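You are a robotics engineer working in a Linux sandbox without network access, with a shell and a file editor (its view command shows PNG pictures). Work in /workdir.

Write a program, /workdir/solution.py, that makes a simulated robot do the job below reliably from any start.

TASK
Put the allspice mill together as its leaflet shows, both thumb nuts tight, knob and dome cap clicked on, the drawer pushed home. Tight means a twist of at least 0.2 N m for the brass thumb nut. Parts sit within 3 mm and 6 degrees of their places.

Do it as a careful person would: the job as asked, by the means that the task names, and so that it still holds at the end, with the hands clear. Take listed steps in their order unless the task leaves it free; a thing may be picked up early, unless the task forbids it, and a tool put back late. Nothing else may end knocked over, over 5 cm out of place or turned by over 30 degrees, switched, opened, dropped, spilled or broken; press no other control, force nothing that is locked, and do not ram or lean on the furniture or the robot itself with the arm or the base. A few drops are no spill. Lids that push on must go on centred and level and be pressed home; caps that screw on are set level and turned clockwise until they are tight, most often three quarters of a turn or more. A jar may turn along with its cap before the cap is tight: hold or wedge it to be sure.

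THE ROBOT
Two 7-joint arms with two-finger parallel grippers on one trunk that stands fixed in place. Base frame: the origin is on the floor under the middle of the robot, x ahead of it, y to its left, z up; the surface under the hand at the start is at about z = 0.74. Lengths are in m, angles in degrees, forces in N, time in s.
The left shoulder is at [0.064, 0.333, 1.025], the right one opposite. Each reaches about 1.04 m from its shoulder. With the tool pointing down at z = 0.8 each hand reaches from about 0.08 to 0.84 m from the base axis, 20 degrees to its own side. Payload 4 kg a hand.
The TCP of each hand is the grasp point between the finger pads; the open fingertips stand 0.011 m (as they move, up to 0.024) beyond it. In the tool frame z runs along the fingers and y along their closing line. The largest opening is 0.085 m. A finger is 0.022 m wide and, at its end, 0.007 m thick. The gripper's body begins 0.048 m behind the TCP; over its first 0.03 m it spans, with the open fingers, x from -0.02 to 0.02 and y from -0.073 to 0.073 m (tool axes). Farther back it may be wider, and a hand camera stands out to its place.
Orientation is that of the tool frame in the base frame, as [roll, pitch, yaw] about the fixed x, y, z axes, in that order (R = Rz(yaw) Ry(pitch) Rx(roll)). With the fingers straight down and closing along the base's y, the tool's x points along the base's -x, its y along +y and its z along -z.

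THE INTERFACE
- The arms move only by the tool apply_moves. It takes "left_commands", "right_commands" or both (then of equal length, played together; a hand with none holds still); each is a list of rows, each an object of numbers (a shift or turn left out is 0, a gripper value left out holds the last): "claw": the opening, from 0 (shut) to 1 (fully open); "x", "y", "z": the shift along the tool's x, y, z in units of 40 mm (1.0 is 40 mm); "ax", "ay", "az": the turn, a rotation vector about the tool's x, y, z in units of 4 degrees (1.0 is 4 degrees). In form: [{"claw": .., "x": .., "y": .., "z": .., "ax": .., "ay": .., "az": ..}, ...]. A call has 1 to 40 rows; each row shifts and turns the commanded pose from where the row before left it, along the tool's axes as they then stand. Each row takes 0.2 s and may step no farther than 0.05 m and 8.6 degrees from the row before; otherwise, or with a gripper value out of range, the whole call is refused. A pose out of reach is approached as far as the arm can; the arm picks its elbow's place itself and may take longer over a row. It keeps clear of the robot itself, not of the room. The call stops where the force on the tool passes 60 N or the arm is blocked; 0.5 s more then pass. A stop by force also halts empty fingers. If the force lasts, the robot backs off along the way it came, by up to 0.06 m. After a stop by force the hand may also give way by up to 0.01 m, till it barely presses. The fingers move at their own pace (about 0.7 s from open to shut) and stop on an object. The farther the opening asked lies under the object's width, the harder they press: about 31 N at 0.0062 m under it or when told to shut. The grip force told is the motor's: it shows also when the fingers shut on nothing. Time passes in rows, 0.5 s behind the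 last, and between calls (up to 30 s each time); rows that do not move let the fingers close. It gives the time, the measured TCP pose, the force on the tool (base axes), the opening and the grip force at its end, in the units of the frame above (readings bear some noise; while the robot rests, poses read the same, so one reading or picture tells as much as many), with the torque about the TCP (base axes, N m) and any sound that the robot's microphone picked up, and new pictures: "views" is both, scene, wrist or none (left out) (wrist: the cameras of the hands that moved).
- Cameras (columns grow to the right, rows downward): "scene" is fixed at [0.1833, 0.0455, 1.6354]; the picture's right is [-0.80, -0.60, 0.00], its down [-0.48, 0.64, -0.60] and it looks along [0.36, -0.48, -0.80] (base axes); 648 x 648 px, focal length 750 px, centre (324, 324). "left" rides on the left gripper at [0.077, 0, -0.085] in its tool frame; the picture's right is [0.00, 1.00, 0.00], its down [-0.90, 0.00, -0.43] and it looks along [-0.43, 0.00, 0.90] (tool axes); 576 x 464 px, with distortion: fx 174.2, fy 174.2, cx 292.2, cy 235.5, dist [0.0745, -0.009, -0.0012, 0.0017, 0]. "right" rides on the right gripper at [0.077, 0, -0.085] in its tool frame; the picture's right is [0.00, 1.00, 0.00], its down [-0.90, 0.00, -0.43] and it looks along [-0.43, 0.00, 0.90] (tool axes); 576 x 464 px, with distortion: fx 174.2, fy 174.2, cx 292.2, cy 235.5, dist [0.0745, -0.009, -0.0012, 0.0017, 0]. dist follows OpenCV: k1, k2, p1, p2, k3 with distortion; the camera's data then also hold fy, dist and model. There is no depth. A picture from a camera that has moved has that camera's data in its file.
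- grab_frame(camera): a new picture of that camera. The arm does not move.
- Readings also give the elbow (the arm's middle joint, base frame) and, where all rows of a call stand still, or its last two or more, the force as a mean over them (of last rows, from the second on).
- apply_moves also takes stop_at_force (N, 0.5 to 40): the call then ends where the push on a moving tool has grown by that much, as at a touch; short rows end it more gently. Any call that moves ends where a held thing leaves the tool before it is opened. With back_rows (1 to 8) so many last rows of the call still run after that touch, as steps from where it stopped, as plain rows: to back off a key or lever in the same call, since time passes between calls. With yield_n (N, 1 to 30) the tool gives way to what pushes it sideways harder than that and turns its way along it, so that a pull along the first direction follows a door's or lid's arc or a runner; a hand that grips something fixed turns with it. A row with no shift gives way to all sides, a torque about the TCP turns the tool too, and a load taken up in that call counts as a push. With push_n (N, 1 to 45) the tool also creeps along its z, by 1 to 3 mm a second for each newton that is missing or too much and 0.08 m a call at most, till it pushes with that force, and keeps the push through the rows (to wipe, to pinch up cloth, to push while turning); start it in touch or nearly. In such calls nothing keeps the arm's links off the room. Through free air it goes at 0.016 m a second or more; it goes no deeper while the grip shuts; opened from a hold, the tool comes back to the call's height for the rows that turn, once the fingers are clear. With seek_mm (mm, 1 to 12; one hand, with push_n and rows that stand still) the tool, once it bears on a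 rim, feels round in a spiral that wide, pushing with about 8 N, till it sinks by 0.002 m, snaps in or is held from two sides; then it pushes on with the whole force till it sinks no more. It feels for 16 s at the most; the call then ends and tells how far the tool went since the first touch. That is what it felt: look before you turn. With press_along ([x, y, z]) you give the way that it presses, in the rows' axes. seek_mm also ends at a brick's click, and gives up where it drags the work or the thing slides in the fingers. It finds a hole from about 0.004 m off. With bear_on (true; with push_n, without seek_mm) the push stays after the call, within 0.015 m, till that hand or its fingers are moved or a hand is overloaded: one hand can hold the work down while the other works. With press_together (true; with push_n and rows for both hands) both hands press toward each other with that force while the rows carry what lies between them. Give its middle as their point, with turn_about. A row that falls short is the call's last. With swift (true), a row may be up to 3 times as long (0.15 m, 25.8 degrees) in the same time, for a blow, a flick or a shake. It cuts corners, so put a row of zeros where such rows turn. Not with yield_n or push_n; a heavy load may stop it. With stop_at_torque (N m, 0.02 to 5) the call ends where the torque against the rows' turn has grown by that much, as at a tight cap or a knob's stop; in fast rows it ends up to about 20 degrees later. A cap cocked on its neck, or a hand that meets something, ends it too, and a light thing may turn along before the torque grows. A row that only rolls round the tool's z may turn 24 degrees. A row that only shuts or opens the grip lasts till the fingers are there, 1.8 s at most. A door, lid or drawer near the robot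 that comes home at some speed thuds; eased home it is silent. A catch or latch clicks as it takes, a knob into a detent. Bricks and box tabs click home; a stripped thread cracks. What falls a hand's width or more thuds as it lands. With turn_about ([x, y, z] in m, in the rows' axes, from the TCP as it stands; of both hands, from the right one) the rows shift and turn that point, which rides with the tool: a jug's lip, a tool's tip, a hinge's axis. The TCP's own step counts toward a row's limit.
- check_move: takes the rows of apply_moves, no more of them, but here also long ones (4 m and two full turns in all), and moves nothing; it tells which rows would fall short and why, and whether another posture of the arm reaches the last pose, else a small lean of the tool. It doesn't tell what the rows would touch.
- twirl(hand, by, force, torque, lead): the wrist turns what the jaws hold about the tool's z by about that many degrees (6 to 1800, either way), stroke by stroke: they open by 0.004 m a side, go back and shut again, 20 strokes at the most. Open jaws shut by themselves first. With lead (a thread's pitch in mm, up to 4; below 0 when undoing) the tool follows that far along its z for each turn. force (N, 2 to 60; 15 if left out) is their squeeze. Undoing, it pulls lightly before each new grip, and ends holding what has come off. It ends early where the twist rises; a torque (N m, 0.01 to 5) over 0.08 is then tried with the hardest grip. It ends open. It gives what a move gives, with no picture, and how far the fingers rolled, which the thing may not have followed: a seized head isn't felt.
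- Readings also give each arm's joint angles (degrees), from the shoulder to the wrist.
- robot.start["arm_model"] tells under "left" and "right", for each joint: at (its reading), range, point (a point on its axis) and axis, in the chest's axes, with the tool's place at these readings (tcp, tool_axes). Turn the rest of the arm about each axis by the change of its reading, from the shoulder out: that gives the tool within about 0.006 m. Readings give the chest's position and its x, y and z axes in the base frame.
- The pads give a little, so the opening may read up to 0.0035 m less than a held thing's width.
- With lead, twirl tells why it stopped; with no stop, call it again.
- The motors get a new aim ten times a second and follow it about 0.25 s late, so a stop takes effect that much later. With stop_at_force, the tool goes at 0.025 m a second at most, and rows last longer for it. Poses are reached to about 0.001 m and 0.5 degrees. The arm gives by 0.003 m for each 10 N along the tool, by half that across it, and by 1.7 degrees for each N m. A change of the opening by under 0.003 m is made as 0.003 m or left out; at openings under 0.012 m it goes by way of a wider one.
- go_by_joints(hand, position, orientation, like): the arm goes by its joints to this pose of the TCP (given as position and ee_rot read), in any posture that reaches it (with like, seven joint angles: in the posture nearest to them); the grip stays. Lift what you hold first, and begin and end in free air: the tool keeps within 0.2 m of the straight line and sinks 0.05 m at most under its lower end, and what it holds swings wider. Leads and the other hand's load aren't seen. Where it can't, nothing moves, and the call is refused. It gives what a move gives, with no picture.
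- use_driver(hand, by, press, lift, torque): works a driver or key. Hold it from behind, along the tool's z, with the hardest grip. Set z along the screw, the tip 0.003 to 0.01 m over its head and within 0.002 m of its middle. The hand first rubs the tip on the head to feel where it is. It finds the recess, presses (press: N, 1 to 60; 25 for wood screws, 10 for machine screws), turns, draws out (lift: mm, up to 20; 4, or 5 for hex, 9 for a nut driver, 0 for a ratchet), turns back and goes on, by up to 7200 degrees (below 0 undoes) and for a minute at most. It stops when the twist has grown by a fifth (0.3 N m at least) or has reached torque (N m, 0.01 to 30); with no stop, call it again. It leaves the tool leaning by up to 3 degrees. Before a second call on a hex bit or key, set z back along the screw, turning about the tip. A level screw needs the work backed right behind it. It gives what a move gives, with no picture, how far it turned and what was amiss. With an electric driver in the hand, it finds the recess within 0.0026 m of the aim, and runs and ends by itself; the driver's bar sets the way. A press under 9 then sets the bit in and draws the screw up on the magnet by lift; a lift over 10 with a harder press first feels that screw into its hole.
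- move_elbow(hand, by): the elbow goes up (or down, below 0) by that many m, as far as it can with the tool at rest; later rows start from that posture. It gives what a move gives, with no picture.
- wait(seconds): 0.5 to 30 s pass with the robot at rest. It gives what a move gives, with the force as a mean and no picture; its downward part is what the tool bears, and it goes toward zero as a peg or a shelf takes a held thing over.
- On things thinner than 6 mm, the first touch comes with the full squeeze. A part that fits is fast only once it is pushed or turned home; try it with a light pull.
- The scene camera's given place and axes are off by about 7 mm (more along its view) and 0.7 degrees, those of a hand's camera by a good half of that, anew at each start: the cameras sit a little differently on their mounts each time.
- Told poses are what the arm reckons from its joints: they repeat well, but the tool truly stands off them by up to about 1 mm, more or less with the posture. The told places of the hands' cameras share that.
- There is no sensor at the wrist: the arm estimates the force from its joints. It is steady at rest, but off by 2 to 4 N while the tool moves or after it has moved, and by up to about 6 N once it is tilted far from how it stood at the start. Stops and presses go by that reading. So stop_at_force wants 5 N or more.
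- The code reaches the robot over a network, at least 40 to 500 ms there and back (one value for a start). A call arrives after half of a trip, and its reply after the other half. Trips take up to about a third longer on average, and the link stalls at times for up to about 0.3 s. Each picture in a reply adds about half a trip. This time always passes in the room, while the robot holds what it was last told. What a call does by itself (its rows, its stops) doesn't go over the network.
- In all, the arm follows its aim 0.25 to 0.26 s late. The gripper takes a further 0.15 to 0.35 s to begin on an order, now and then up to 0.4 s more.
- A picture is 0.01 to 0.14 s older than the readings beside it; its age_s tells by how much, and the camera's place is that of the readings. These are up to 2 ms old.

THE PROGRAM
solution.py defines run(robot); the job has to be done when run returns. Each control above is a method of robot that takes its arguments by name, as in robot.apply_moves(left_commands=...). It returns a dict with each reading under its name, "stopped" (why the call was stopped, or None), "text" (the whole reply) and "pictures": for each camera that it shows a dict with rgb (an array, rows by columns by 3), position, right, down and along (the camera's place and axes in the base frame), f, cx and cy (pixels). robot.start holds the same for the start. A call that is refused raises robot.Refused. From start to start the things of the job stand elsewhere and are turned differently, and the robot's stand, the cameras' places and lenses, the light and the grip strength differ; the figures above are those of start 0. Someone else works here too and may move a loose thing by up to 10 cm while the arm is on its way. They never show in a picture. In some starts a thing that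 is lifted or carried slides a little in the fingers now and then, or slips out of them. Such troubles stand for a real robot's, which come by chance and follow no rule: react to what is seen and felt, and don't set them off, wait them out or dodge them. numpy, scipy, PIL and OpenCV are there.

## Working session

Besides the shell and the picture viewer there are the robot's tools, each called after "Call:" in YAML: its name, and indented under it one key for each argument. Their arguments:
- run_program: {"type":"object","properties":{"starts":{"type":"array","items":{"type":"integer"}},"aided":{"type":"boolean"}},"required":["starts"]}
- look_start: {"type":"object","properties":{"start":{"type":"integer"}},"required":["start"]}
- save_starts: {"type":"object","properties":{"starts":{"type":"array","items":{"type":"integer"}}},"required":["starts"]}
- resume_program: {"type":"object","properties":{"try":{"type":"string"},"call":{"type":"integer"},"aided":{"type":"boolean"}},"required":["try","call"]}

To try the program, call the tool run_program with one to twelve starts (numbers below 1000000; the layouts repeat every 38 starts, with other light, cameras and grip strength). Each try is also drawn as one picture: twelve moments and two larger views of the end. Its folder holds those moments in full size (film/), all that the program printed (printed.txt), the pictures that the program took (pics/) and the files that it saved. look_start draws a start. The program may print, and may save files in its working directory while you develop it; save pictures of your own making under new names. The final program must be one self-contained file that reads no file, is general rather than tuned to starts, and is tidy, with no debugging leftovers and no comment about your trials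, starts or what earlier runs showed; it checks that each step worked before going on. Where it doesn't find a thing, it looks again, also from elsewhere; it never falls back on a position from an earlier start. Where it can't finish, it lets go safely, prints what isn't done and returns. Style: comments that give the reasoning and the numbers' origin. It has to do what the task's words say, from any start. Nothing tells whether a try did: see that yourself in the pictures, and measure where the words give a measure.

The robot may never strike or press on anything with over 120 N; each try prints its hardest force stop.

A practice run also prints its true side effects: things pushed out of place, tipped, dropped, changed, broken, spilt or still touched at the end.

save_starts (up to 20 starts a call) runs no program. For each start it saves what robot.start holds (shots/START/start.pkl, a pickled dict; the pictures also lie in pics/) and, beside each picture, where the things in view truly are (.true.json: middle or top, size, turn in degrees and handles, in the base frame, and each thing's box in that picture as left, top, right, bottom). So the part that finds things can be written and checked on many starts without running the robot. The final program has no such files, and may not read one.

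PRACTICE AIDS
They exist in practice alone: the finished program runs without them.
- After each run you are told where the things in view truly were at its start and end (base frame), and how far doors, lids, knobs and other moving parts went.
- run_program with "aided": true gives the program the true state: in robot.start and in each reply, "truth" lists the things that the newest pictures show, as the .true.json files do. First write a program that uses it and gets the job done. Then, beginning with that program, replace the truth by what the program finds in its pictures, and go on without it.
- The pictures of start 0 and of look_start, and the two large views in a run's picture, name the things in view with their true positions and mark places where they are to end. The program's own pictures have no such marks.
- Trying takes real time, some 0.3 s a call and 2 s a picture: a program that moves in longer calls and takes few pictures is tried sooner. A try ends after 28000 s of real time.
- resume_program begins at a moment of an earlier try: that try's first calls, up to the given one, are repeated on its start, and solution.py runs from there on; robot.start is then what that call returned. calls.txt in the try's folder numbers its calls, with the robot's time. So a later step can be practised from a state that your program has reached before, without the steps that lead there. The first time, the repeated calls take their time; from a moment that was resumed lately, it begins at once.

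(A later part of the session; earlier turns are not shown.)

```bash
cd /workdir; ls src tools tmp runs; wc -l src/*
```

```text
runs:
002_start1
004_start33
005_start17
006_start15
007_start15
008_start0
008_start1
008_start10
008_start11
008_start2
008_start3
008_start4
008_start5
008_start6
008_start7
008_start8
008_start9
009_start12
009_start13
009_start14
009_start15
009_start16
009_start17
009_start18
009_start19
009_start20
009_start21
009_start22
009_start23
010_start24
010_start25
010_start26
010_start27
010_start28
010_start29
010_start30
010_start31
010_start32
010_start33
010_start34
010_start35
011_start36
011_start37
012_start22
012_start24
012_start26
012_start35
012_start36
012_start8
013_start8
014_start0
014_start2
014_start26
015_start0
015_start2
015_start26
016_start2

src:
a_geometry.py
b_parts.py
c_camera.py
d_fit.py
e_search.py
f_hand.py
g_recognise.py
h_grips.py
i_bench.py
j_job.py

tmp:
a.png
b.png
ba.pkl
ba0.txt
ba1.txt
ba_0.pkl
ba_1.pkl
d1.py
d2.pkl
d2.py
d3.py
d4.py
d5.py
dbg.py
dims.pkl
dims_old.pkl
g1.py
g2.py
g3.py
g4.py
g5.py
lug.py
m.png
m1.png
m2.png
mock.py
o1.py
o2.py
st1.py
x1.py
x2.py

tools:
b_parts_learn.py
ba0.py
ba1.py
base.py
build.py
cam.py
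collect.py
data.py
lay.py
learn.py
lg.sh
meas.py
mill_learn.py
mont.py
viz.py
zm.py
  179 src/a_geometry.py
   41 src/b_parts.py
  142 src/c_camera.py
  128 src/d_fit.py
  107 src/e_search.py
  129 src/f_hand.py
  126 src/g_recognise.py
   57 src/h_grips.py
  136 src/i_bench.py
  382 src/j_job.py
 1427 total
```

```bash
cd /workdir; cat src/a_geometry.py src/b_parts.py src/c_camera.py
```

```text
import collections
import functools
import itertools

import cv2
import numpy as np
from scipy import ndimage
from scipy.spatial.transform import Rotation

cv2.setNumThreads(1)

# ---------------------------------------------------------------------------
# Poses: 4 x 4 matrices, in millimetres and degrees
# ---------------------------------------------------------------------------

UP = np.array([0.0, 0.0, 1.0])


def pose(place=(0, 0, 0), turn=(0, 0, 0)):
    """A pose from a place and a rotation vector."""
    T = np.eye(4)
    T[:3, :3] = cv2.Rodrigues(np.radians(np.asarray(turn, float)))[0]
    T[:3, 3] = place
    return T


def flat(x=0.0, y=0.0, z=0.0, yaw=0.0):
    """The pose of something that stands upright."""
    return pose((x, y, z), (0, 0, yaw))


def inv(T):
    return np.linalg.inv(T)


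def apply(T, points):
    return np.asarray(points, float) @ T[:3, :3].T + T[:3, 3]


def moved(T, shift):
    return pose(shift) @ T


def turn_of(T):
    return np.degrees(Rotation.from_matrix(T[:3, :3]).as_rotvec())


def yaw_of(T):
    return np.degrees(np.arctan2(T[1, 0], T[0, 0]))


def lean_of(T):
    return np.degrees(np.arccos(np.clip(T[2, 2], -1, 1)))


def wrap(angle, period=360):
    return (angle + period / 2) % period - period / 2


def norm(v):
    return np.linalg.norm(v, axis=-1)


def apart(A, B):
    """How far two poses lie from each other, seen from above."""
    return norm(A[:2, 3] - B[:2, 3])


# ---------------------------------------------------------------------------
# Solids: they tell how far a point is from them, and where a camera sees edges
# ---------------------------------------------------------------------------

def line(a, b, step):
    """Points along a straight edge and its direction; the rounded ends are left out."""
    a, b = np.array(a, float), np.array(b, float)
    length = norm(b - a)
    share = (np.arange(n := max(int(length / step), 1)) + 1) / (n + 1)
    return np.hstack([a + share[:, None] * (b - a), np.tile((b - a) / length, (n, 1))])


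class Block:
    def __init__(self, x, y, z):
        self.spans = x, y, z
        self.middle = np.mean(self.spans, axis=1)
        self.half = np.abs(np.diff(self.spans)[:, 0]) / 2

    def distance(self, points):
        out = np.abs(points - self.middle) - self.half
        return np.maximum(np.maximum(out[..., 0], out[..., 1]), out[..., 2])

    def corners(self):
        return np.array(list(itertools.product(*self.spans)), float)

    def edges(self, eye, step):
        return np.vstack([line(a, b, step) for a, b in itertools.combinations(self.corners(), 2) if np.sum(a != b) == 1])


class Lathe:
    """A turned shape, given by (radius, height) pairs from the foot up; `at` is its pose in the part."""

    def __init__(self, *profile, at=flat()):
        self.r, self.z = np.array(profile, float).T
        self.at, self.back = at, inv(at)

    def distance(self, points):
        x, y, z = np.moveaxis(apply(self.back, points), -1, 0)
        return np.maximum(np.hypot(x, y) - np.interp(z, self.z, self.r), np.maximum(self.z[0] - z, z - self.z[-1]))

    def corners(self):
        a = np.radians(np.arange(0, 360, 30))
        return apply(self.at, np.vstack([np.c_[r * np.cos(a), r * np.sin(a), z + 0 * a] for r, z in zip(self.r, self.z)]))

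    def edges(self, eye, step):
        ex, ey, ez = apply(self.back, eye)
        off, bearing = max(np.hypot(ex, ey), 1e-3), np.arctan2(ey, ex)
        sides = np.c_[np.diff(self.z), -np.diff(self.r)]
        normals = np.vstack([(0, -1), sides / norm(sides)[:, None], (0, 1)])
        found = []
        for i, (r, z) in enumerate(zip(self.r, self.z)):
            # A rim shows if it is sharp, or where the surface turns away from the eye.
            a = np.linspace(0, 2 * np.pi, max(int(2 * np.pi * r / step), 4), endpoint=False)
            c, s = np.cos(bearing + a), np.sin(bearing + a)
            below, above = (nr * (off * np.cos(a) - r) + nz * (ez - z) > 0 for nr, nz in normals[i:i + 2])
            shows = (below != above) | (normals[i] @ normals[i + 1] < 0.6)
            found.append(np.c_[r * c, r * s, z + 0 * a, -s, c, 0 * a][shows])
            # The flank above it shows along the two lines that the eye grazes.
            nr, nz = normals[i + 1]
            if nr > 0 and abs(graze := (nr * r - nz * (ez - z)) / (nr * off)) < 1:
                for b in (bearing - np.arccos(graze), bearing + np.arccos(graze)):
                    ends = [(self.r[j] * np.cos(b), self.r[j] * np.sin(b), self.z[j]) for j in (i, i + 1)]
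                    found.append(line(*ends, step))
        e = np.vstack(found)
        return np.hstack([apply(self.at, e[:, :3]), e[:, 3:] @ self.at[:3, :3].T])


def cylinder(r, z0, z1, x=0, y=0):
    return Lathe((r, z0), (r, z1), at=flat(x, y))


class Shape:
    """Solids with holes taken out of them."""

    def __init__(self, *solids, holes=()):
        self.solids, self.holes = solids, holes
        self.points = np.vstack([s.corners() for s in solids])
        self.height = self.points[:, 2].max()
        self.radius = norm(self.points[:, :2]).max()

    def distance(self, points):
        d = np.min([s.distance(points) for s in self.solids], axis=0)
        for hole in self.holes:
            d = np.maximum(d, -hole.distance(points))
        return d

    def on_surface(self, points):
        """Which points are neither buried nor in thin air."""
        inside = self.distance(points[:, None] + Block(*[(-0.3, 0.3)] * 3).corners()) < 0
        return inside.any(axis=1) & ~inside.all(axis=1)

    def hides(self, points, eye):
        """Which of the points lie behind this shape, found by walking their lines of sight."""
        way = (eye - points) / norm(eye - points)[:, None]
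        size = np.hypot(self.radius, self.height)
        walked = np.maximum(-np.sum(points * way, axis=1) - size, 0.6)
        hidden = np.zeros(len(points), bool)
        going = np.flatnonzero(norm(np.cross(points, way)) < size)
        while len(going):
            at = points[going] + walked[going, None] * way[going]
            d = self.distance(at)
            hidden[going] = d < -0.1
            walked[going] += np.maximum(d, 0.6 + walked[going] / 20)
            going = going[(d >= -0.1) & (np.sum(at * way[going], axis=1) < size)]
        return hidden

    def edges(self, eye, step):
        """Points on the edges that show from the eye, each with the edge's direction."""
        e = np.vstack([s.edges(eye, step) for s in (*self.solids, *self.holes)])
        e = e[self.on_surface(e[:, :3])]
        return e[~self.hides(e[:, :3], eye)]


# ---------------------------------------------------------------------------
# The mill's parts, as measured in the hand camera's pictures. z = 0 is a part's foot.
# ---------------------------------------------------------------------------

def around(half):
    return -half, half


POST = 52  # the two posts stand this far from the middle, along the box's x; the drawer side is its -y
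PIN = 72  # from the crank's square hole to the pin for the knob, along the crank's x

SHAPES = dict(
    box=Shape(Block(around(69.5), around(69.5), (0, 10)),
              Block(around(59.5), around(57.7), (10, 53.7)),
              Block(around(65.9), around(62.9), (53.7, 67.5)),
              cylinder(24.2, 67.5, 74.4),
              *[cylinder(5.7, 67.5, 113.9, x) for x in around(POST)],
              *[cylinder(2.8, 113.9, 132.2, x) for x in around(POST)],
              holes=[cylinder(21, 67.5, 76), Block(around(30), around(3.2), (67.5, 76)),
                     *[cylinder(2.8, 56, 67.5, 0, y) for y in (-10.2, 0, 10.2)],
                     Block(around(26.9), (-57.7, 30), (10, 53))]),
    burr=Shape(cylinder(19.7, 0, 20), Block(around(24), around(3), (0, 6.2)), holes=[Lathe((14, 0), (16.6, 20))]),
    spindle=Shape(cylinder(2.5, 0, 11), Lathe((12.4, 11), (5.6, 33)), cylinder(3.9, 33, 92),
                  Block(around(2.9), around(2.9), (92, 106)), cylinder(2.55, 106, 118)),
    hopper=Shape(cylinder(28.1, 0, 46.1), holes=[cylinder(26, 0, 46.1)]),
    bridge=Shape(Block(around(65.9), around(12), (0, 7.7)),
                 holes=[cylinder(6.5, 0, 7.7), *[cylinder(3.5, 0, 7.7, x) for x in around(POST)]]),
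    nut=Shape(cylinder(8, 0, 4.5), cylinder(12.9, 4.5, 13.8), holes=[cylinder(3.2, 0, 13.8)]),
    bush=Shape(cylinder(5.8, 0, 7.6), cylinder(9.3, 7.6, 19.4), holes=[cylinder(4.35, 0, 19.4)]),
    ring=Shape(cylinder(16.9, 0.5, 13.6), holes=[cylinder(4.4, 0, 13.6)]),
    crank=Shape(Block(around(9.75), around(9.75), (0, 13.6)), Block((9.75, 73.5), around(7.5), (0, 4.5)),
                cylinder(7.5, 0, 4.5, 73.5), cylinder(2.45, 4.5, 19, PIN),
                holes=[Block(around(3.25), around(3.25), (0, 13.6))]),
    cap=Shape(Lathe((8.6, 0), (8.7, 12), (6.7, 16.7), (0.5, 17.8))),
    knob=Shape(Lathe((8.4, 0), (11.3, 5.7), (12, 11.7), (12.4, 17.7), (11.9, 22.7), (10.4, 26.2), (0.5, 27.8))),
    drawer=Shape(Block(around(25.8), (-27, 54), (0, 39)), Block(around(28.7), (-33.5, -27), (0, 39.5)),
                 Lathe((4.7, 0), (8.1, 7), (9, 11), (8.9, 15), (5.1, 18), (0.5, 18.8), at=pose((0, -33.5, 22), (90, 0, 0))),
                 holes=[Block(around(23), (-27, 51.2), (3.6, 39))]),
)


# ---------------------------------------------------------------------------
# The gripper and its camera
# ---------------------------------------------------------------------------

OPEN = 85.0
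# Where the camera is told to sit on the tool (columns: the picture's right, down, along).
TOLD_MOUNT = pose((76.9, 0, -84.2), (0, -25.48, 0)) @ flat(yaw=90)


def fingertip(width):
    """How far the fingertips stand beyond the TCP: the fingers swing on 57 mm links."""
    return np.sqrt(57 ** 2 - (width / 2 - 5.6) ** 2) - 32.5


def gripper_blocks(width):
    """Pads, finger backs, links and body in the tool frame, at this opening."""
    y, z = width / 2, fingertip(width)
    blocks = [Block(around(20), around(max(y + 31, 61)), (-95, -48))]
    for s in (-1, 1):
        blocks += [Block(around(11), (s * y, s * (y + 7)), (z - 38, z)),
                   Block(around(12), (s * (y + 5), s * (y + 14)), (z - 38, z - 11)),
                   Block(around(14), (s * (y + 5), s * (y + 22)), (z - 45, z - 26)),
                   Block(around(20), (s * (y + 1), s * (y + 31)), (-48, z - 38))]
    return blocks


class View:
    """One picture of the hand camera, with the tool's pose and the camera's place on the tool."""

    def __init__(self, picture, width, mount=TOLD_MOUNT):
        told = np.eye(4)
        axes = np.array([picture['right'], picture['down'], picture['along']]).T
        told[:3, :3] = Rotation.from_matrix(axes).as_matrix()
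        told[:3, 3] = np.asarray(picture['position']) * 1000
        self.tool = told @ inv(TOLD_MOUNT)
        self.mount, self.width = mount, width
        self.rgb = np.asarray(picture['rgb'])
        self.focal = np.array([picture['f'], picture.get('fy', picture['f'])])
        self.centre = np.array([picture['cx'], picture['cy']])
        self.dist = np.asarray(picture.get('dist', np.zeros(5)), float)

    @property
    def camera(self):
        return self.tool @ self.mount

    def pixels(self, points):
        """Where points that are given in the camera's frame show in the picture."""
        x, y = np.moveaxis(points[..., :2] / np.maximum(points[..., 2:], 1), -1, 0)
        k1, k2, p1, p2, _ = self.dist
        r2 = np.minimum(x * x + y * y, 6)  # 6 lies beyond the picture's corners
        gain = 1 + k1 * r2 + k2 * r2 * r2
        return np.stack([x * gain + 2 * p1 * x * y + p2 * (r2 + 2 * x * x),
                         y * gain + p1 * (r2 + 2 * y * y) + 2 * p2 * x * y], -1) * self.focal + self.centre

    def project(self, points):
        return self.pixels(apply(inv(self.camera), points))

    def field(self):
        return edge_field(self.rgb)

    def free(self):
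        """1 where the picture shows the room, 0 on the gripper and along the border."""
        mask = np.zeros(self.rgb.shape[:2], np.uint8)
        mask[4:-4, 4:-4] = 1
        for block in gripper_blocks(self.width):
            hull = cv2.convexHull(self.pixels(apply(inv(self.mount), block.corners())).astype(np.int32))
            cv2.fillConvexPoly(mask, hull, 0)
        return cv2.erode(mask, np.ones((5, 5), np.uint8))


def sample(image, uv, how=cv2.INTER_LINEAR):
    """The image's values at a table of pixel places."""
    return cv2.remap(image, uv.astype(np.float32), None, how)


# Brightness and two colour differences. Hue counts more than in plain RGB, as steel is about as bright as the wood.
CHANNELS = np.array([[1 / 3, 1 / 3, 1 / 3], [1, 0, -1], [0.5, -1, 0.5]])


def edge_field(rgb):
    """Per pixel a complex number: its angle is twice the edge normal's, its size goes to 1 at clear edges.

    Contrast is taken as a ratio, so shade and sun count alike; wood grain stays well under the 0.05 a pixel
    at which the size is one half."""
    level = cv2.transform(np.log(rgb.astype(np.float32) + 25), CHANNELS)
    gx, gy = (cv2.Scharr(level, cv2.CV_32F, dx, 1 - dx, scale=1 / 32) for dx in (1, 0))
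    xx, yy, xy = (cv2.transform(p, np.ones((1, 3))) for p in (gx * gx, gy * gy, gx * gy))
    return np.dstack([xx - yy, 2 * xy]) / (xx + yy + 0.05 ** 2)[..., None]


# ---------------------------------------------------------------------------
# Fitting shapes to the edges in pictures
# ---------------------------------------------------------------------------

class Outline:
    """The edges that a shape at about a known pose shows in one view."""

    def __init__(self, view, shape, T, hidden_by=(), held=False):
        self.view = view
        eye = view.camera[:3, 3]
        self.scale = (inv(view.camera) @ T)[2, 3] / view.focal[0]  # mm a pixel
        e = shape.edges(apply(inv(T), eye), max(1.5 * self.scale, 0.8))
        points = apply(T, e[:, :3])
        shows = np.ones(len(e), bool)
        for other, where in hidden_by:
            shows &= ~other.hides(apply(inv(where), points), apply(inv(where), eye))
        free = np.ones(view.rgb.shape[:2], np.uint8) if held else view.free
        if len(e):
            shows &= sample(free, view.project(points)[None], cv2.INTER_NEAREST)[0] > 0
        self.points, self.along = e[shows, :3], e[shows, 3:]
        self.share = shows.mean() if len(e) else 0.0

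    def draw(self, T, mount=None):
        """The points' pixels with the shape at T, and pixels a little farther along each edge."""
        seen = inv(self.view.camera if mount is None else self.view.tool @ mount) @ T
        return [self.view.pixels(apply(seen, self.points + along * self.along)) for along in (0, 0.1)]

    def score(self, T, shifts=np.zeros((1, 3))):
        """How well the picture's edges agree with the shape at T, for each of these shifts."""
        uv, farther = self.draw(T)
        normals = (farther - uv)[:, ::-1] * (1, -1) / np.maximum(norm(farther - uv), 1e-9)[:, None]
        some = slice(None, None, 1 + len(uv) // 150)
        points = apply(inv(self.view.camera) @ T, self.points[some])
        return agreement(self.view.field, self.view.pixels(points + (shifts @ self.view.camera[:3, :3])[:, None]), normals[some])


def nearest_edges(rgb, uv, normals, reach):
    """How far along each normal the best edge lies (pixels), and how clear it is (0 to 1)."""
    steps = np.arange(-reach - 0.75, reach + 0.8, 0.25)
    profile = sample(rgb.astype(np.float32), uv[:, None] + steps[:, None] * normals[:, None], cv2.INTER_CUBIC)
    slope = norm((profile[:, 4:] - profile[:, :-4]) @ CHANNELS.T)
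    left, middle, right, steps = slope[:, :-2], slope[:, 1:-1], slope[:, 2:], steps[3:-3]
    peaks = np.where((middle > left) & (middle >= right), middle, 0)
    best = np.argmax(peaks / (1 + (2 * steps / reach) ** 2), axis=1)
    left, middle, right, peak = (a[np.arange(len(uv)), best] for a in (left, middle, right, peaks))
    between = (right - left) / np.maximum(2 * (2 * middle - left - right), 1e-6)
    contrast = peak / (profile[np.arange(len(uv)), best + 3].mean(axis=1) + 25)
    return steps[best] + 0.25 * np.clip(between, -1, 1), contrast ** 2 / (contrast ** 2 + 0.06 ** 2)
```

```bash
cd /workdir; cat src/d_fit.py src/e_search.py src/f_hand.py
```

```text
def refine(sights, x, spread, reaches=(2, 1.5, 1.5, 1.25)):
    """Shift the numbers x until the drawn edges lie on the pictures' edges.

    `sights` are (picture, weight, draw) with draw(x) giving pixels and a second set of pixels a little farther
    along each edge. `spread` tells how far each number is likely to lie from zero."""
    x = np.array(x, float)
    for reach in reaches:
        rows, misses, weights = [], [], []
        for rgb, weight, draw in sights:
            uv, farther = draw(x)
            normals = (farther - uv)[:, ::-1] * (1, -1) / np.maximum(norm(farther - uv), 1e-9)[:, None]
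            miss, clear = nearest_edges(rgb, uv, normals, reach)
            rows.append(np.array([np.sum((draw(x + d)[0] - uv) * normals, axis=1) / 0.01
                                  for d in np.eye(len(x)) * 0.01]).T)
            misses.append(miss)
            weights.append(weight * clear)
        J, miss, weight = np.vstack(rows), np.concatenate(misses), np.concatenate(weights)
        prior, step = (0.5 / np.asarray(spread, float)) ** 2, np.zeros(len(x))
        for tolerance in (1.0, 0.5, 0.35, 0.35):  # pixels; edges that miss by more count less and less
            w = weight / (1 + ((miss - J @ step) / tolerance) ** 2)
            step = np.linalg.solve(J.T @ (J * w[:, None]) + np.diag(prior), J.T @ (w * miss) - prior * x)
        x += step
    return x


def agreement(field, uv, normals):
    """Mean match (-1 to 1) of the edge field with edges at these pixels; uv may hold many tries in its rows."""
    doubled = np.stack([normals[..., 0] ** 2 - normals[..., 1] ** 2, 2 * normals[..., 0] * normals[..., 1]], -1)
    return np.mean(np.sum(sample(field, uv) * doubled, axis=-1), axis=-1)


def grid(*spans):
    """All combinations of values from (half range, step) pairs."""
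    return np.array(list(itertools.product(*[np.arange(-(n := int(half / step)), n + 1) * step for half, step in spans])))


def fit(outlines, T, spread, search=(0,) * 6, frame=None):
    """The pose near T in which a thing's outlines match best, and how well they do.

    `spread` tells how far the thing is likely to be shifted along and turned about the axes of `frame` (its own,
    if none is given); 0 holds it fast. `search` tells how far each of the six is tried out first."""
    outlines = [o for o in outlines if len(o.points) >= 8]
    if not outlines:
        return T, 0.0
    frame, spread = T if frame is None else frame, np.array(spread, float)
    shares = np.array([o.share / o.scale ** 2 for o in outlines])
    shares /= shares.sum()

    def at(x):
        return frame @ pose(x[:3], x[3:]) @ inv(frame) @ T

    step = min(o.scale for o in outlines)
    turn_step = np.degrees(1.5 * step / norm(apply(inv(frame) @ T, outlines[0].points)).max())
    shifts, best = grid(*[(half, step) for half in search[:3]]), (-1.0, None)
    for turn in grid(*[(half, turn_step) for half in search[3:]]):
        turned = at(np.r_[0, 0, 0, turn])
        scores = sum(share * o.score(turned, shifts @ frame[:3, :3].T) for o, share in zip(outlines, shares))
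        if scores.max() > best[0]:
            best = scores.max(), np.r_[shifts[scores.argmax()], turn]
    free = np.eye(6)[:, spread > 0]
    sights = [(o.view.rgb, 1.0, lambda x, o=o: o.draw(at(free @ x))) for o in outlines]
    found = at(free @ refine(sights, best[1] @ free, spread @ free))
    return found, float(sum(share * o.score(found)[0] for o, share in zip(outlines, shares)))


def fit_upright(outlines, T, reach, turn=0.0):
    """`fit` for a thing that stands at a known height, within `reach` of T and turned by up to `turn`."""
    return fit(outlines, T, (reach + 1, reach + 1, 0, 0, 0, 2 * turn), (reach, reach, 0, 0, 0, turn))


def finger_edges():
    """Edges of the open pads and of the palm's notch, in the tool frame: the camera's own calibration target."""
    edges = []
    for s in (-1, 1):
        y = s * 42.55
        edges += [line((-10.57, y, -24), (-10.57, y, 6), 1.2), line((-7, y, 10.88), (7, y, 10.88), 1.0),
                  line((8.72, y + s, 10.88), (8.72, y + 6 * s, 10.88), 0.6),
                  line((11, y + 1.54 * s, -24), (11, y + 1.54 * s, 6), 1.5),
                  line((11, y + 2 * s, -26.28), (11, y + 7 * s, -26.28), 0.6),
                  line((9.84, 9 * s, -48.16), (9.84, 14.5 * s, -48.16), 0.4),
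                  line((9.84, 1.5 * s, -49.89), (9.84, 6.5 * s, -48.55), 0.5)]
    return np.vstack(edges)


def mount_of(x):
    return TOLD_MOUNT @ pose(x[:3], x[3:6])


MOUNT_SPREAD = (3, 3, 6, 0.3, 0.3, 0.3)  # mm and degrees, from the stated tolerance of the camera's mount


def finger_sight(views):
    """The open fingers as a sight for `refine`, and the camera's offset that they give by themselves."""
    view, edges = views[0], finger_edges()
    # The fingers stand still while the room passes behind them, so the brighter values make a clean background.
    rgb = np.sort([v.rgb for v in views], axis=0)[3 * len(views) // 4]

    def draw(x):
        back = inv(mount_of(x))
        return [view.pixels(apply(back, edges[:, :3] + along * edges[:, 3:])) for along in (0, 0.1)]

    field, x = edge_field(rgb), np.zeros(6)
    for blur, spans in ((2.0, [(10, 1), (10, 1), (22, 1.5)]), (0.7, [(2, 0.4), (2, 0.4), (3, 0.5)])):
        uv, farther = draw(x)
        normals = (farther - uv)[:, ::-1] * (1, -1) / norm(farther - uv)[:, None]
        points, shifts = apply(inv(mount_of(x)), edges[::2, :3]), grid(*spans)
        soft = cv2.GaussianBlur(field, None, blur)
        scores = np.concatenate([agreement(soft, view.pixels(points - part[:, None]), normals[::2])
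                                 for part in np.array_split(shifts, 20)])
        x[:3] += shifts[scores.argmax()]
    sight = rgb, 3.0, draw
    return sight, refine([sight], x, MOUNT_SPREAD)


def calibrate(views, box_views, B):
    """The camera's mount and the box's pose, from the open fingers and from the box as seen from several sides."""
    fingers, x = finger_sight(views)
    x = np.r_[x, np.zeros(4)]

    def box_at(x):
        return B @ flat(*x[6:])

    sights = [(view.rgb, 0.3, lambda x, o=Outline(view, SHAPES['box'], B): o.draw(box_at(x), mount_of(x)))
              for view in box_views]
    x = refine([fingers, *sights], x, (*MOUNT_SPREAD, 5, 5, 1.5, 3), (3, 2, 1.5, 1.5, 1.25))
    return mount_of(x), box_at(x)


# ---------------------------------------------------------------------------
# Finding things on the table
# ---------------------------------------------------------------------------

CELL = 2.0  # mm; about what a pixel covers from the survey's height
BENCH = (150, 1030), (-950, 110)  # x and y of the table that is searched: what the right arm reaches


class Plan:
    """The pictures laid over each other as a plan of the table, cut at any height.

    Edges that lie at that height fall on each other and stay; all others smear."""

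    def __init__(self, views, region=BENCH):
        self.views = views
        self.origin = np.array(region)[:, 0]
        self.size = tuple(int(np.ceil((hi - lo) / CELL / 4)) * 4 for lo, hi in region)
        self.cuts = {}

    def layers(self, z):
        """Each picture as it falls on the plane z, with weights that favour near and steep views."""
        xs, ys = (lo + CELL * (np.arange(0, n, 4) + 1.5) for lo, n in zip(self.origin, self.size))
        points = np.dstack([*np.meshgrid(xs, ys), np.full((len(ys), len(xs)), z)])
        for view in self.views:
            way = view.camera[:3, 3] - points
            weight = (way[..., 2] * 300 / norm(way) ** 2) ** 3 * (way @ view.camera[:3, 2] < -0.3 * norm(way))
            uv, weight = (cv2.resize(a.astype(np.float32), self.size) for a in (view.project(points), weight))
            yield sample(view.rgb, uv), weight * cv2.erode(sample(view.free, uv, cv2.INTER_NEAREST), None)

    def cut(self, z):
        if z not in self.cuts:
            field, total = 0, 0.01
            for rgb, weight in self.layers(z):
                field, total = field + edge_field(rgb) * weight[..., None], total + weight
            self.cuts[z] = cv2.GaussianBlur(field / total[..., None], None, 0.6)
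        return self.cuts[z]

    def candidates(self, shape, foot, levels, period, count):
        """Poses in which the edges that a shape has at these levels match the cuts there."""
        edges = np.vstack([s.edges(np.array([0, 0, 1e4]), 1.0) for s in (*shape.solids, *shape.holes)])
        edges = edges[(shape.on_surface(edges[:, :3])) & (np.abs(edges[:, 5]) < 0.1)]
        layers = [edges[np.abs(edges[:, 2] - level) < 2.5] for level in levels]
        half = int(shape.radius / CELL) + 2
        fields = [cv2.copyMakeBorder(self.cut(foot + level), *[half] * 4, cv2.BORDER_CONSTANT) for level in levels]
        best, yaws = np.full(self.size[::-1], -1, np.float32), np.zeros(self.size[::-1])
        for yaw in np.arange(0, period, 5) if period else [0]:
            score = 0
            for field, layer in zip(fields, layers):
                points, along = apply(flat(yaw=yaw), layer[:, :3]), apply(flat(yaw=yaw), layer[:, 3:])
                stencil = np.zeros((2 * half + 1, 2 * half + 1, 2), np.float32)
                cells = np.round(points[:, 1::-1] / CELL).astype(int).T + half
                np.add.at(stencil, tuple(cells), np.c_[along[:, 1] ** 2 - along[:, 0] ** 2, -2 * along[:, 0] * along[:, 1]])
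                score = score + cv2.matchTemplate(field, stencil / sum(map(len, layers)), cv2.TM_CCORR)
            yaws[score > best] = yaw
            best = np.maximum(best, score)
        found = []
        for _ in range(count):
            _, score, _, (i, j) = cv2.minMaxLoc(best)
            found.append((score, flat(*(self.origin + CELL * np.array([i, j])), foot, yaws[j, i])))
            cv2.circle(best, (i, j), 6, -1, -1)
        return found


def best_outlines(views, shape, T, hidden_by=(), count=4):
    """The shape's outlines in the views that show it largest and most freely."""
    middle = apply(T, (0, 0, shape.height / 2))

    def merit(view):
        way = view.camera[:3, 3] - middle
        u, v = view.project(middle).astype(int)
        inside = way @ view.camera[:3, 2] < -40 and 0 <= v < view.rgb.shape[0] and 0 <= u < view.rgb.shape[1]
        return way[2] / norm(way) ** 2 if inside and view.free[v, u] else 0

    ranked = sorted(((merit(v), i) for i, v in enumerate(views)), reverse=True)
    outlines = (Outline(views[i], shape, T, hidden_by) for m, i in ranked if m > 0.4 * ranked[0][0])
    return list(itertools.islice((o for o in outlines if o.share > 0.5), count))


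def tint(outlines, T):
    """A thing's colour against the table around it: log ratios of brightness, red to green and blue to green."""
    ratios = []
    for outline in outlines:
        view = outline.view
        hull = cv2.convexHull(outline.draw(T)[0].astype(np.float32))
        x, y, w, h = cv2.boundingRect(hull)
        x, y = max(x - 12, 0), max(y - 12, 0)
        window = np.s_[y:y + h + 24, x:x + w + 24]
        rgb, free = view.rgb[window], view.free[window] > 0
        mask = cv2.fillConvexPoly(np.zeros(free.shape, np.uint8), np.round(hull - (x, y)).astype(np.int32), 1)
        inside, outside = cv2.erode(mask, None) > 0, free & (cv2.dilate(mask, None, iterations=3) == 0)
        if inside.any() and outside.any():
            ratios.append(np.log((np.median(rgb[inside], axis=0) + 10) / (np.median(rgb[outside], axis=0) + 10)))
    r, g, b = np.median(ratios, axis=0) if ratios else np.zeros(3)
    return np.array([g, r - g, b - g])


def contrast(views, shape, T, bright, dark, channel=0):
    """How much brighter a thing is at some of its points than at others, in the views that show them all."""
    points, found = np.array([*bright, *dark], float), []
    for view in views:
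        uv = view.project(apply(T, points))[None]
        if sample(view.free, uv, cv2.INTER_NEAREST).all() and not shape.hides(points, apply(inv(T), view.camera[:3, 3])).any():
            level = (np.log(sample(view.rgb, uv)[0] + 25.0) @ CHANNELS.T)[:, channel]
            found.append(level[:len(bright)].mean() - level[len(bright):].mean())
    return float(np.median(found)) if found else None


# ---------------------------------------------------------------------------
# The arm
# ---------------------------------------------------------------------------

FINGERS_DOWN = pose(turn=(0, 180, 0))


def tool_pose(place, yaw, tilt=0.0):
    """Fingers down. At yaw 0 the camera is on the robot's side; a tilt above 0 lowers the camera."""
    return pose(place) @ flat(yaw=yaw) @ pose(turn=(0, -tilt, 0)) @ FINGERS_DOWN


def tool_angles(T):
    """Yaw and tilt of a tool pose."""
    return np.degrees(np.arctan2(-T[0, 1], T[1, 1])), np.degrees(np.arctan2(-T[2, 0], -T[2, 2]))


def between(A, B, step=45.0, turn_step=8.0):
    """Poses along the straight way from A to B; the default steps are just under a row's limits."""
    shift, turn = B[:3, 3] - A[:3, 3], turn_of(inv(A) @ B)
    n = max(int(np.ceil(max(norm(shift) / step, norm(turn) / turn_step))), 1)
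    return [moved(A, shift * k / n) @ pose(turn=turn * k / n) for k in range(1, n + 1)]


def read_pose(reply, side):
    T = pose(np.asarray(reply[side + '_position']) * 1000)
    T[:3, :3] = Rotation.from_euler('xyz', reply[side + '_ee_rot'], degrees=True).as_matrix()
    return T


def rows_through(start, poses):
    steps = [inv(A) @ B for A, B in zip([start, *poses], poses)]
    return [dict(zip(('x', 'y', 'z', 'ax', 'ay', 'az'), np.r_[s[:3, 3] / 40, turn_of(s) / 4].round(5).tolist())) for s in steps]


class Hand:
    """The right hand. Every move is planned from the measured pose, so errors don't add up."""

    def __init__(self, robot):
        self.robot = robot
        self.mount, self.biases = TOLD_MOUNT, []
        joints = robot.start['arm_model']['right']
        shoulder, elbow, wrist = np.array(joints['point'])[1::2] * 1000
        self.shoulder = np.array(robot.start['chest position']) * 1000 + shoulder @ np.array(robot.start['chest axes'])
        self.length = norm(np.array(joints['tcp']) * 1000 - wrist)
        self.reach = norm(elbow - shoulder) + norm(wrist - elbow) - 15  # a little short of a straight elbow
        self.note(robot.start)

    def note(self, reply):
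        self.reply = reply
        self.T = read_pose(reply, 'right')
        yaw, self.tilt = tool_angles(self.T)
        wound = self.middle_yaw(self.T) + reply['right_joint angles'][6]
        self.yaw = wound + wrap(yaw - wound)  # counted along with the last joint, so beyond a full turn
        self.width = reply['right_width'] * 1000
        self.force = np.array(reply.get('right_mean force', reply['right_ft_force']))
        self.stopped = reply.get('stopped') or ('out of reach' if 'out of reach' in reply.get('text', '') else None)

    def follow(self, poses, width=None, look=False, **options):
        """Go through the poses; tells whether the arm got to the end of them."""
        rows = rows_through(self.T, poses)
        if width is not None:
            rows[0]['claw'] = float(np.clip(width / OPEN, 0, 1))
        for i in range(0, len(rows), 40):
            if look and i + 40 >= len(rows):
                options['views'] = 'wrist'
            self.note(self.robot.apply_moves(right_commands=rows[i:i + 40], **options))
            if self.stopped:
                return False
        return True

    def go(self, T, step=45.0, **options):
        return self.follow(between(self.T, T, step), **options)

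    def stay(self, rows, **options):
        """Rows that stand still, for the pushing and feeling that the arm does by itself."""
        return self.follow([self.T] * rows, **options)

    def grip(self, width, **options):
        return self.follow([self.T], width, **options)

    def view(self):
        """The picture from where the hand stands."""
        pictures = self.reply.get('pictures') or {}
        picture = pictures['right'] if 'right' in pictures else self.robot.grab_frame(camera='right')['pictures']['right']
        view = View(picture, self.width, self.mount)
        # The camera's told place is the steadier reading, but lies a constant way off the arm's own.
        self.biases.append(self.T[:3, 3] - view.tool[:3, 3])
        view.tool = moved(view.tool, np.median(self.biases, axis=0))
        return view

    def middle_yaw(self, T):
        """The yaw at which the last joint is in the middle of its range, with the hand at T."""
        return 180 + np.degrees(np.arctan2(*(T[:3, 3] - self.shoulder)[1::-1]))

    def yaw_at(self, T):
        """The yaw of T, counted so that it lies within the last joint's range."""
        return self.middle_yaw(T) + wrap(tool_angles(T)[0] - self.middle_yaw(T))

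    def strain(self, T, rise=0.0):
        """A cost for how near the joints come to their ends at T and on the way up from it; under 1 is comfortable."""
        spare = min(self.spare(T), self.spare(moved(T, rise * UP)))
        twist = abs(self.yaw_at(T) - self.middle_yaw(T))  # the joint ends at 175
        return max(1 - spare / 25, 0) ** 2 + max(-spare, 0) * 5 + max((twist - 120) / 30, 0) ** 4

    def spare(self, T):
        """How much farther the arm could stretch at this pose, or fold, whichever is less."""
        far = norm(T[:3, 3] - self.length * T[:3, 2] - self.shoulder)
        return min(self.reach - far, far - 270)  # the elbow's stop keeps the wrist about 245 mm from the shoulder

    def within_reach(self, T):
        """T, drawn level toward the shoulder or away from it as far as the arm needs."""
        wrist = T[:3, 3] - self.length * T[:3, 2] - self.shoulder
        level = norm(wrist[:2])
        wanted = np.clip(level, *np.sqrt(np.maximum(np.array([270, self.reach]) ** 2 - wrist[2] ** 2, 0)))
        return moved(T, (*wrist[:2] * (wanted / level - 1), 0))

    def swing(self, start, start_yaw, end, end_yaw):
        """Poses from start to end that turn from the one yaw to the other, however far that is."""
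        tilt0, tilt1 = tool_angles(start)[1], tool_angles(end)[1]
        n = int(np.ceil(max(norm(end[:3, 3] - start[:3, 3]) / 40, np.hypot(end_yaw - start_yaw, tilt1 - tilt0) / 7.5, 1)))
        poses = [start]
        for k in np.arange(1, n + 1) / n:
            T = tool_pose(start[:3, 3] + k * (end[:3, 3] - start[:3, 3]), start_yaw + k * (end_yaw - start_yaw),
                          tilt0 + k * (tilt1 - tilt0))
            poses += between(poses[-1], self.within_reach(T if k < 1 else end), 48, 8.4)
        return poses[1:]
```

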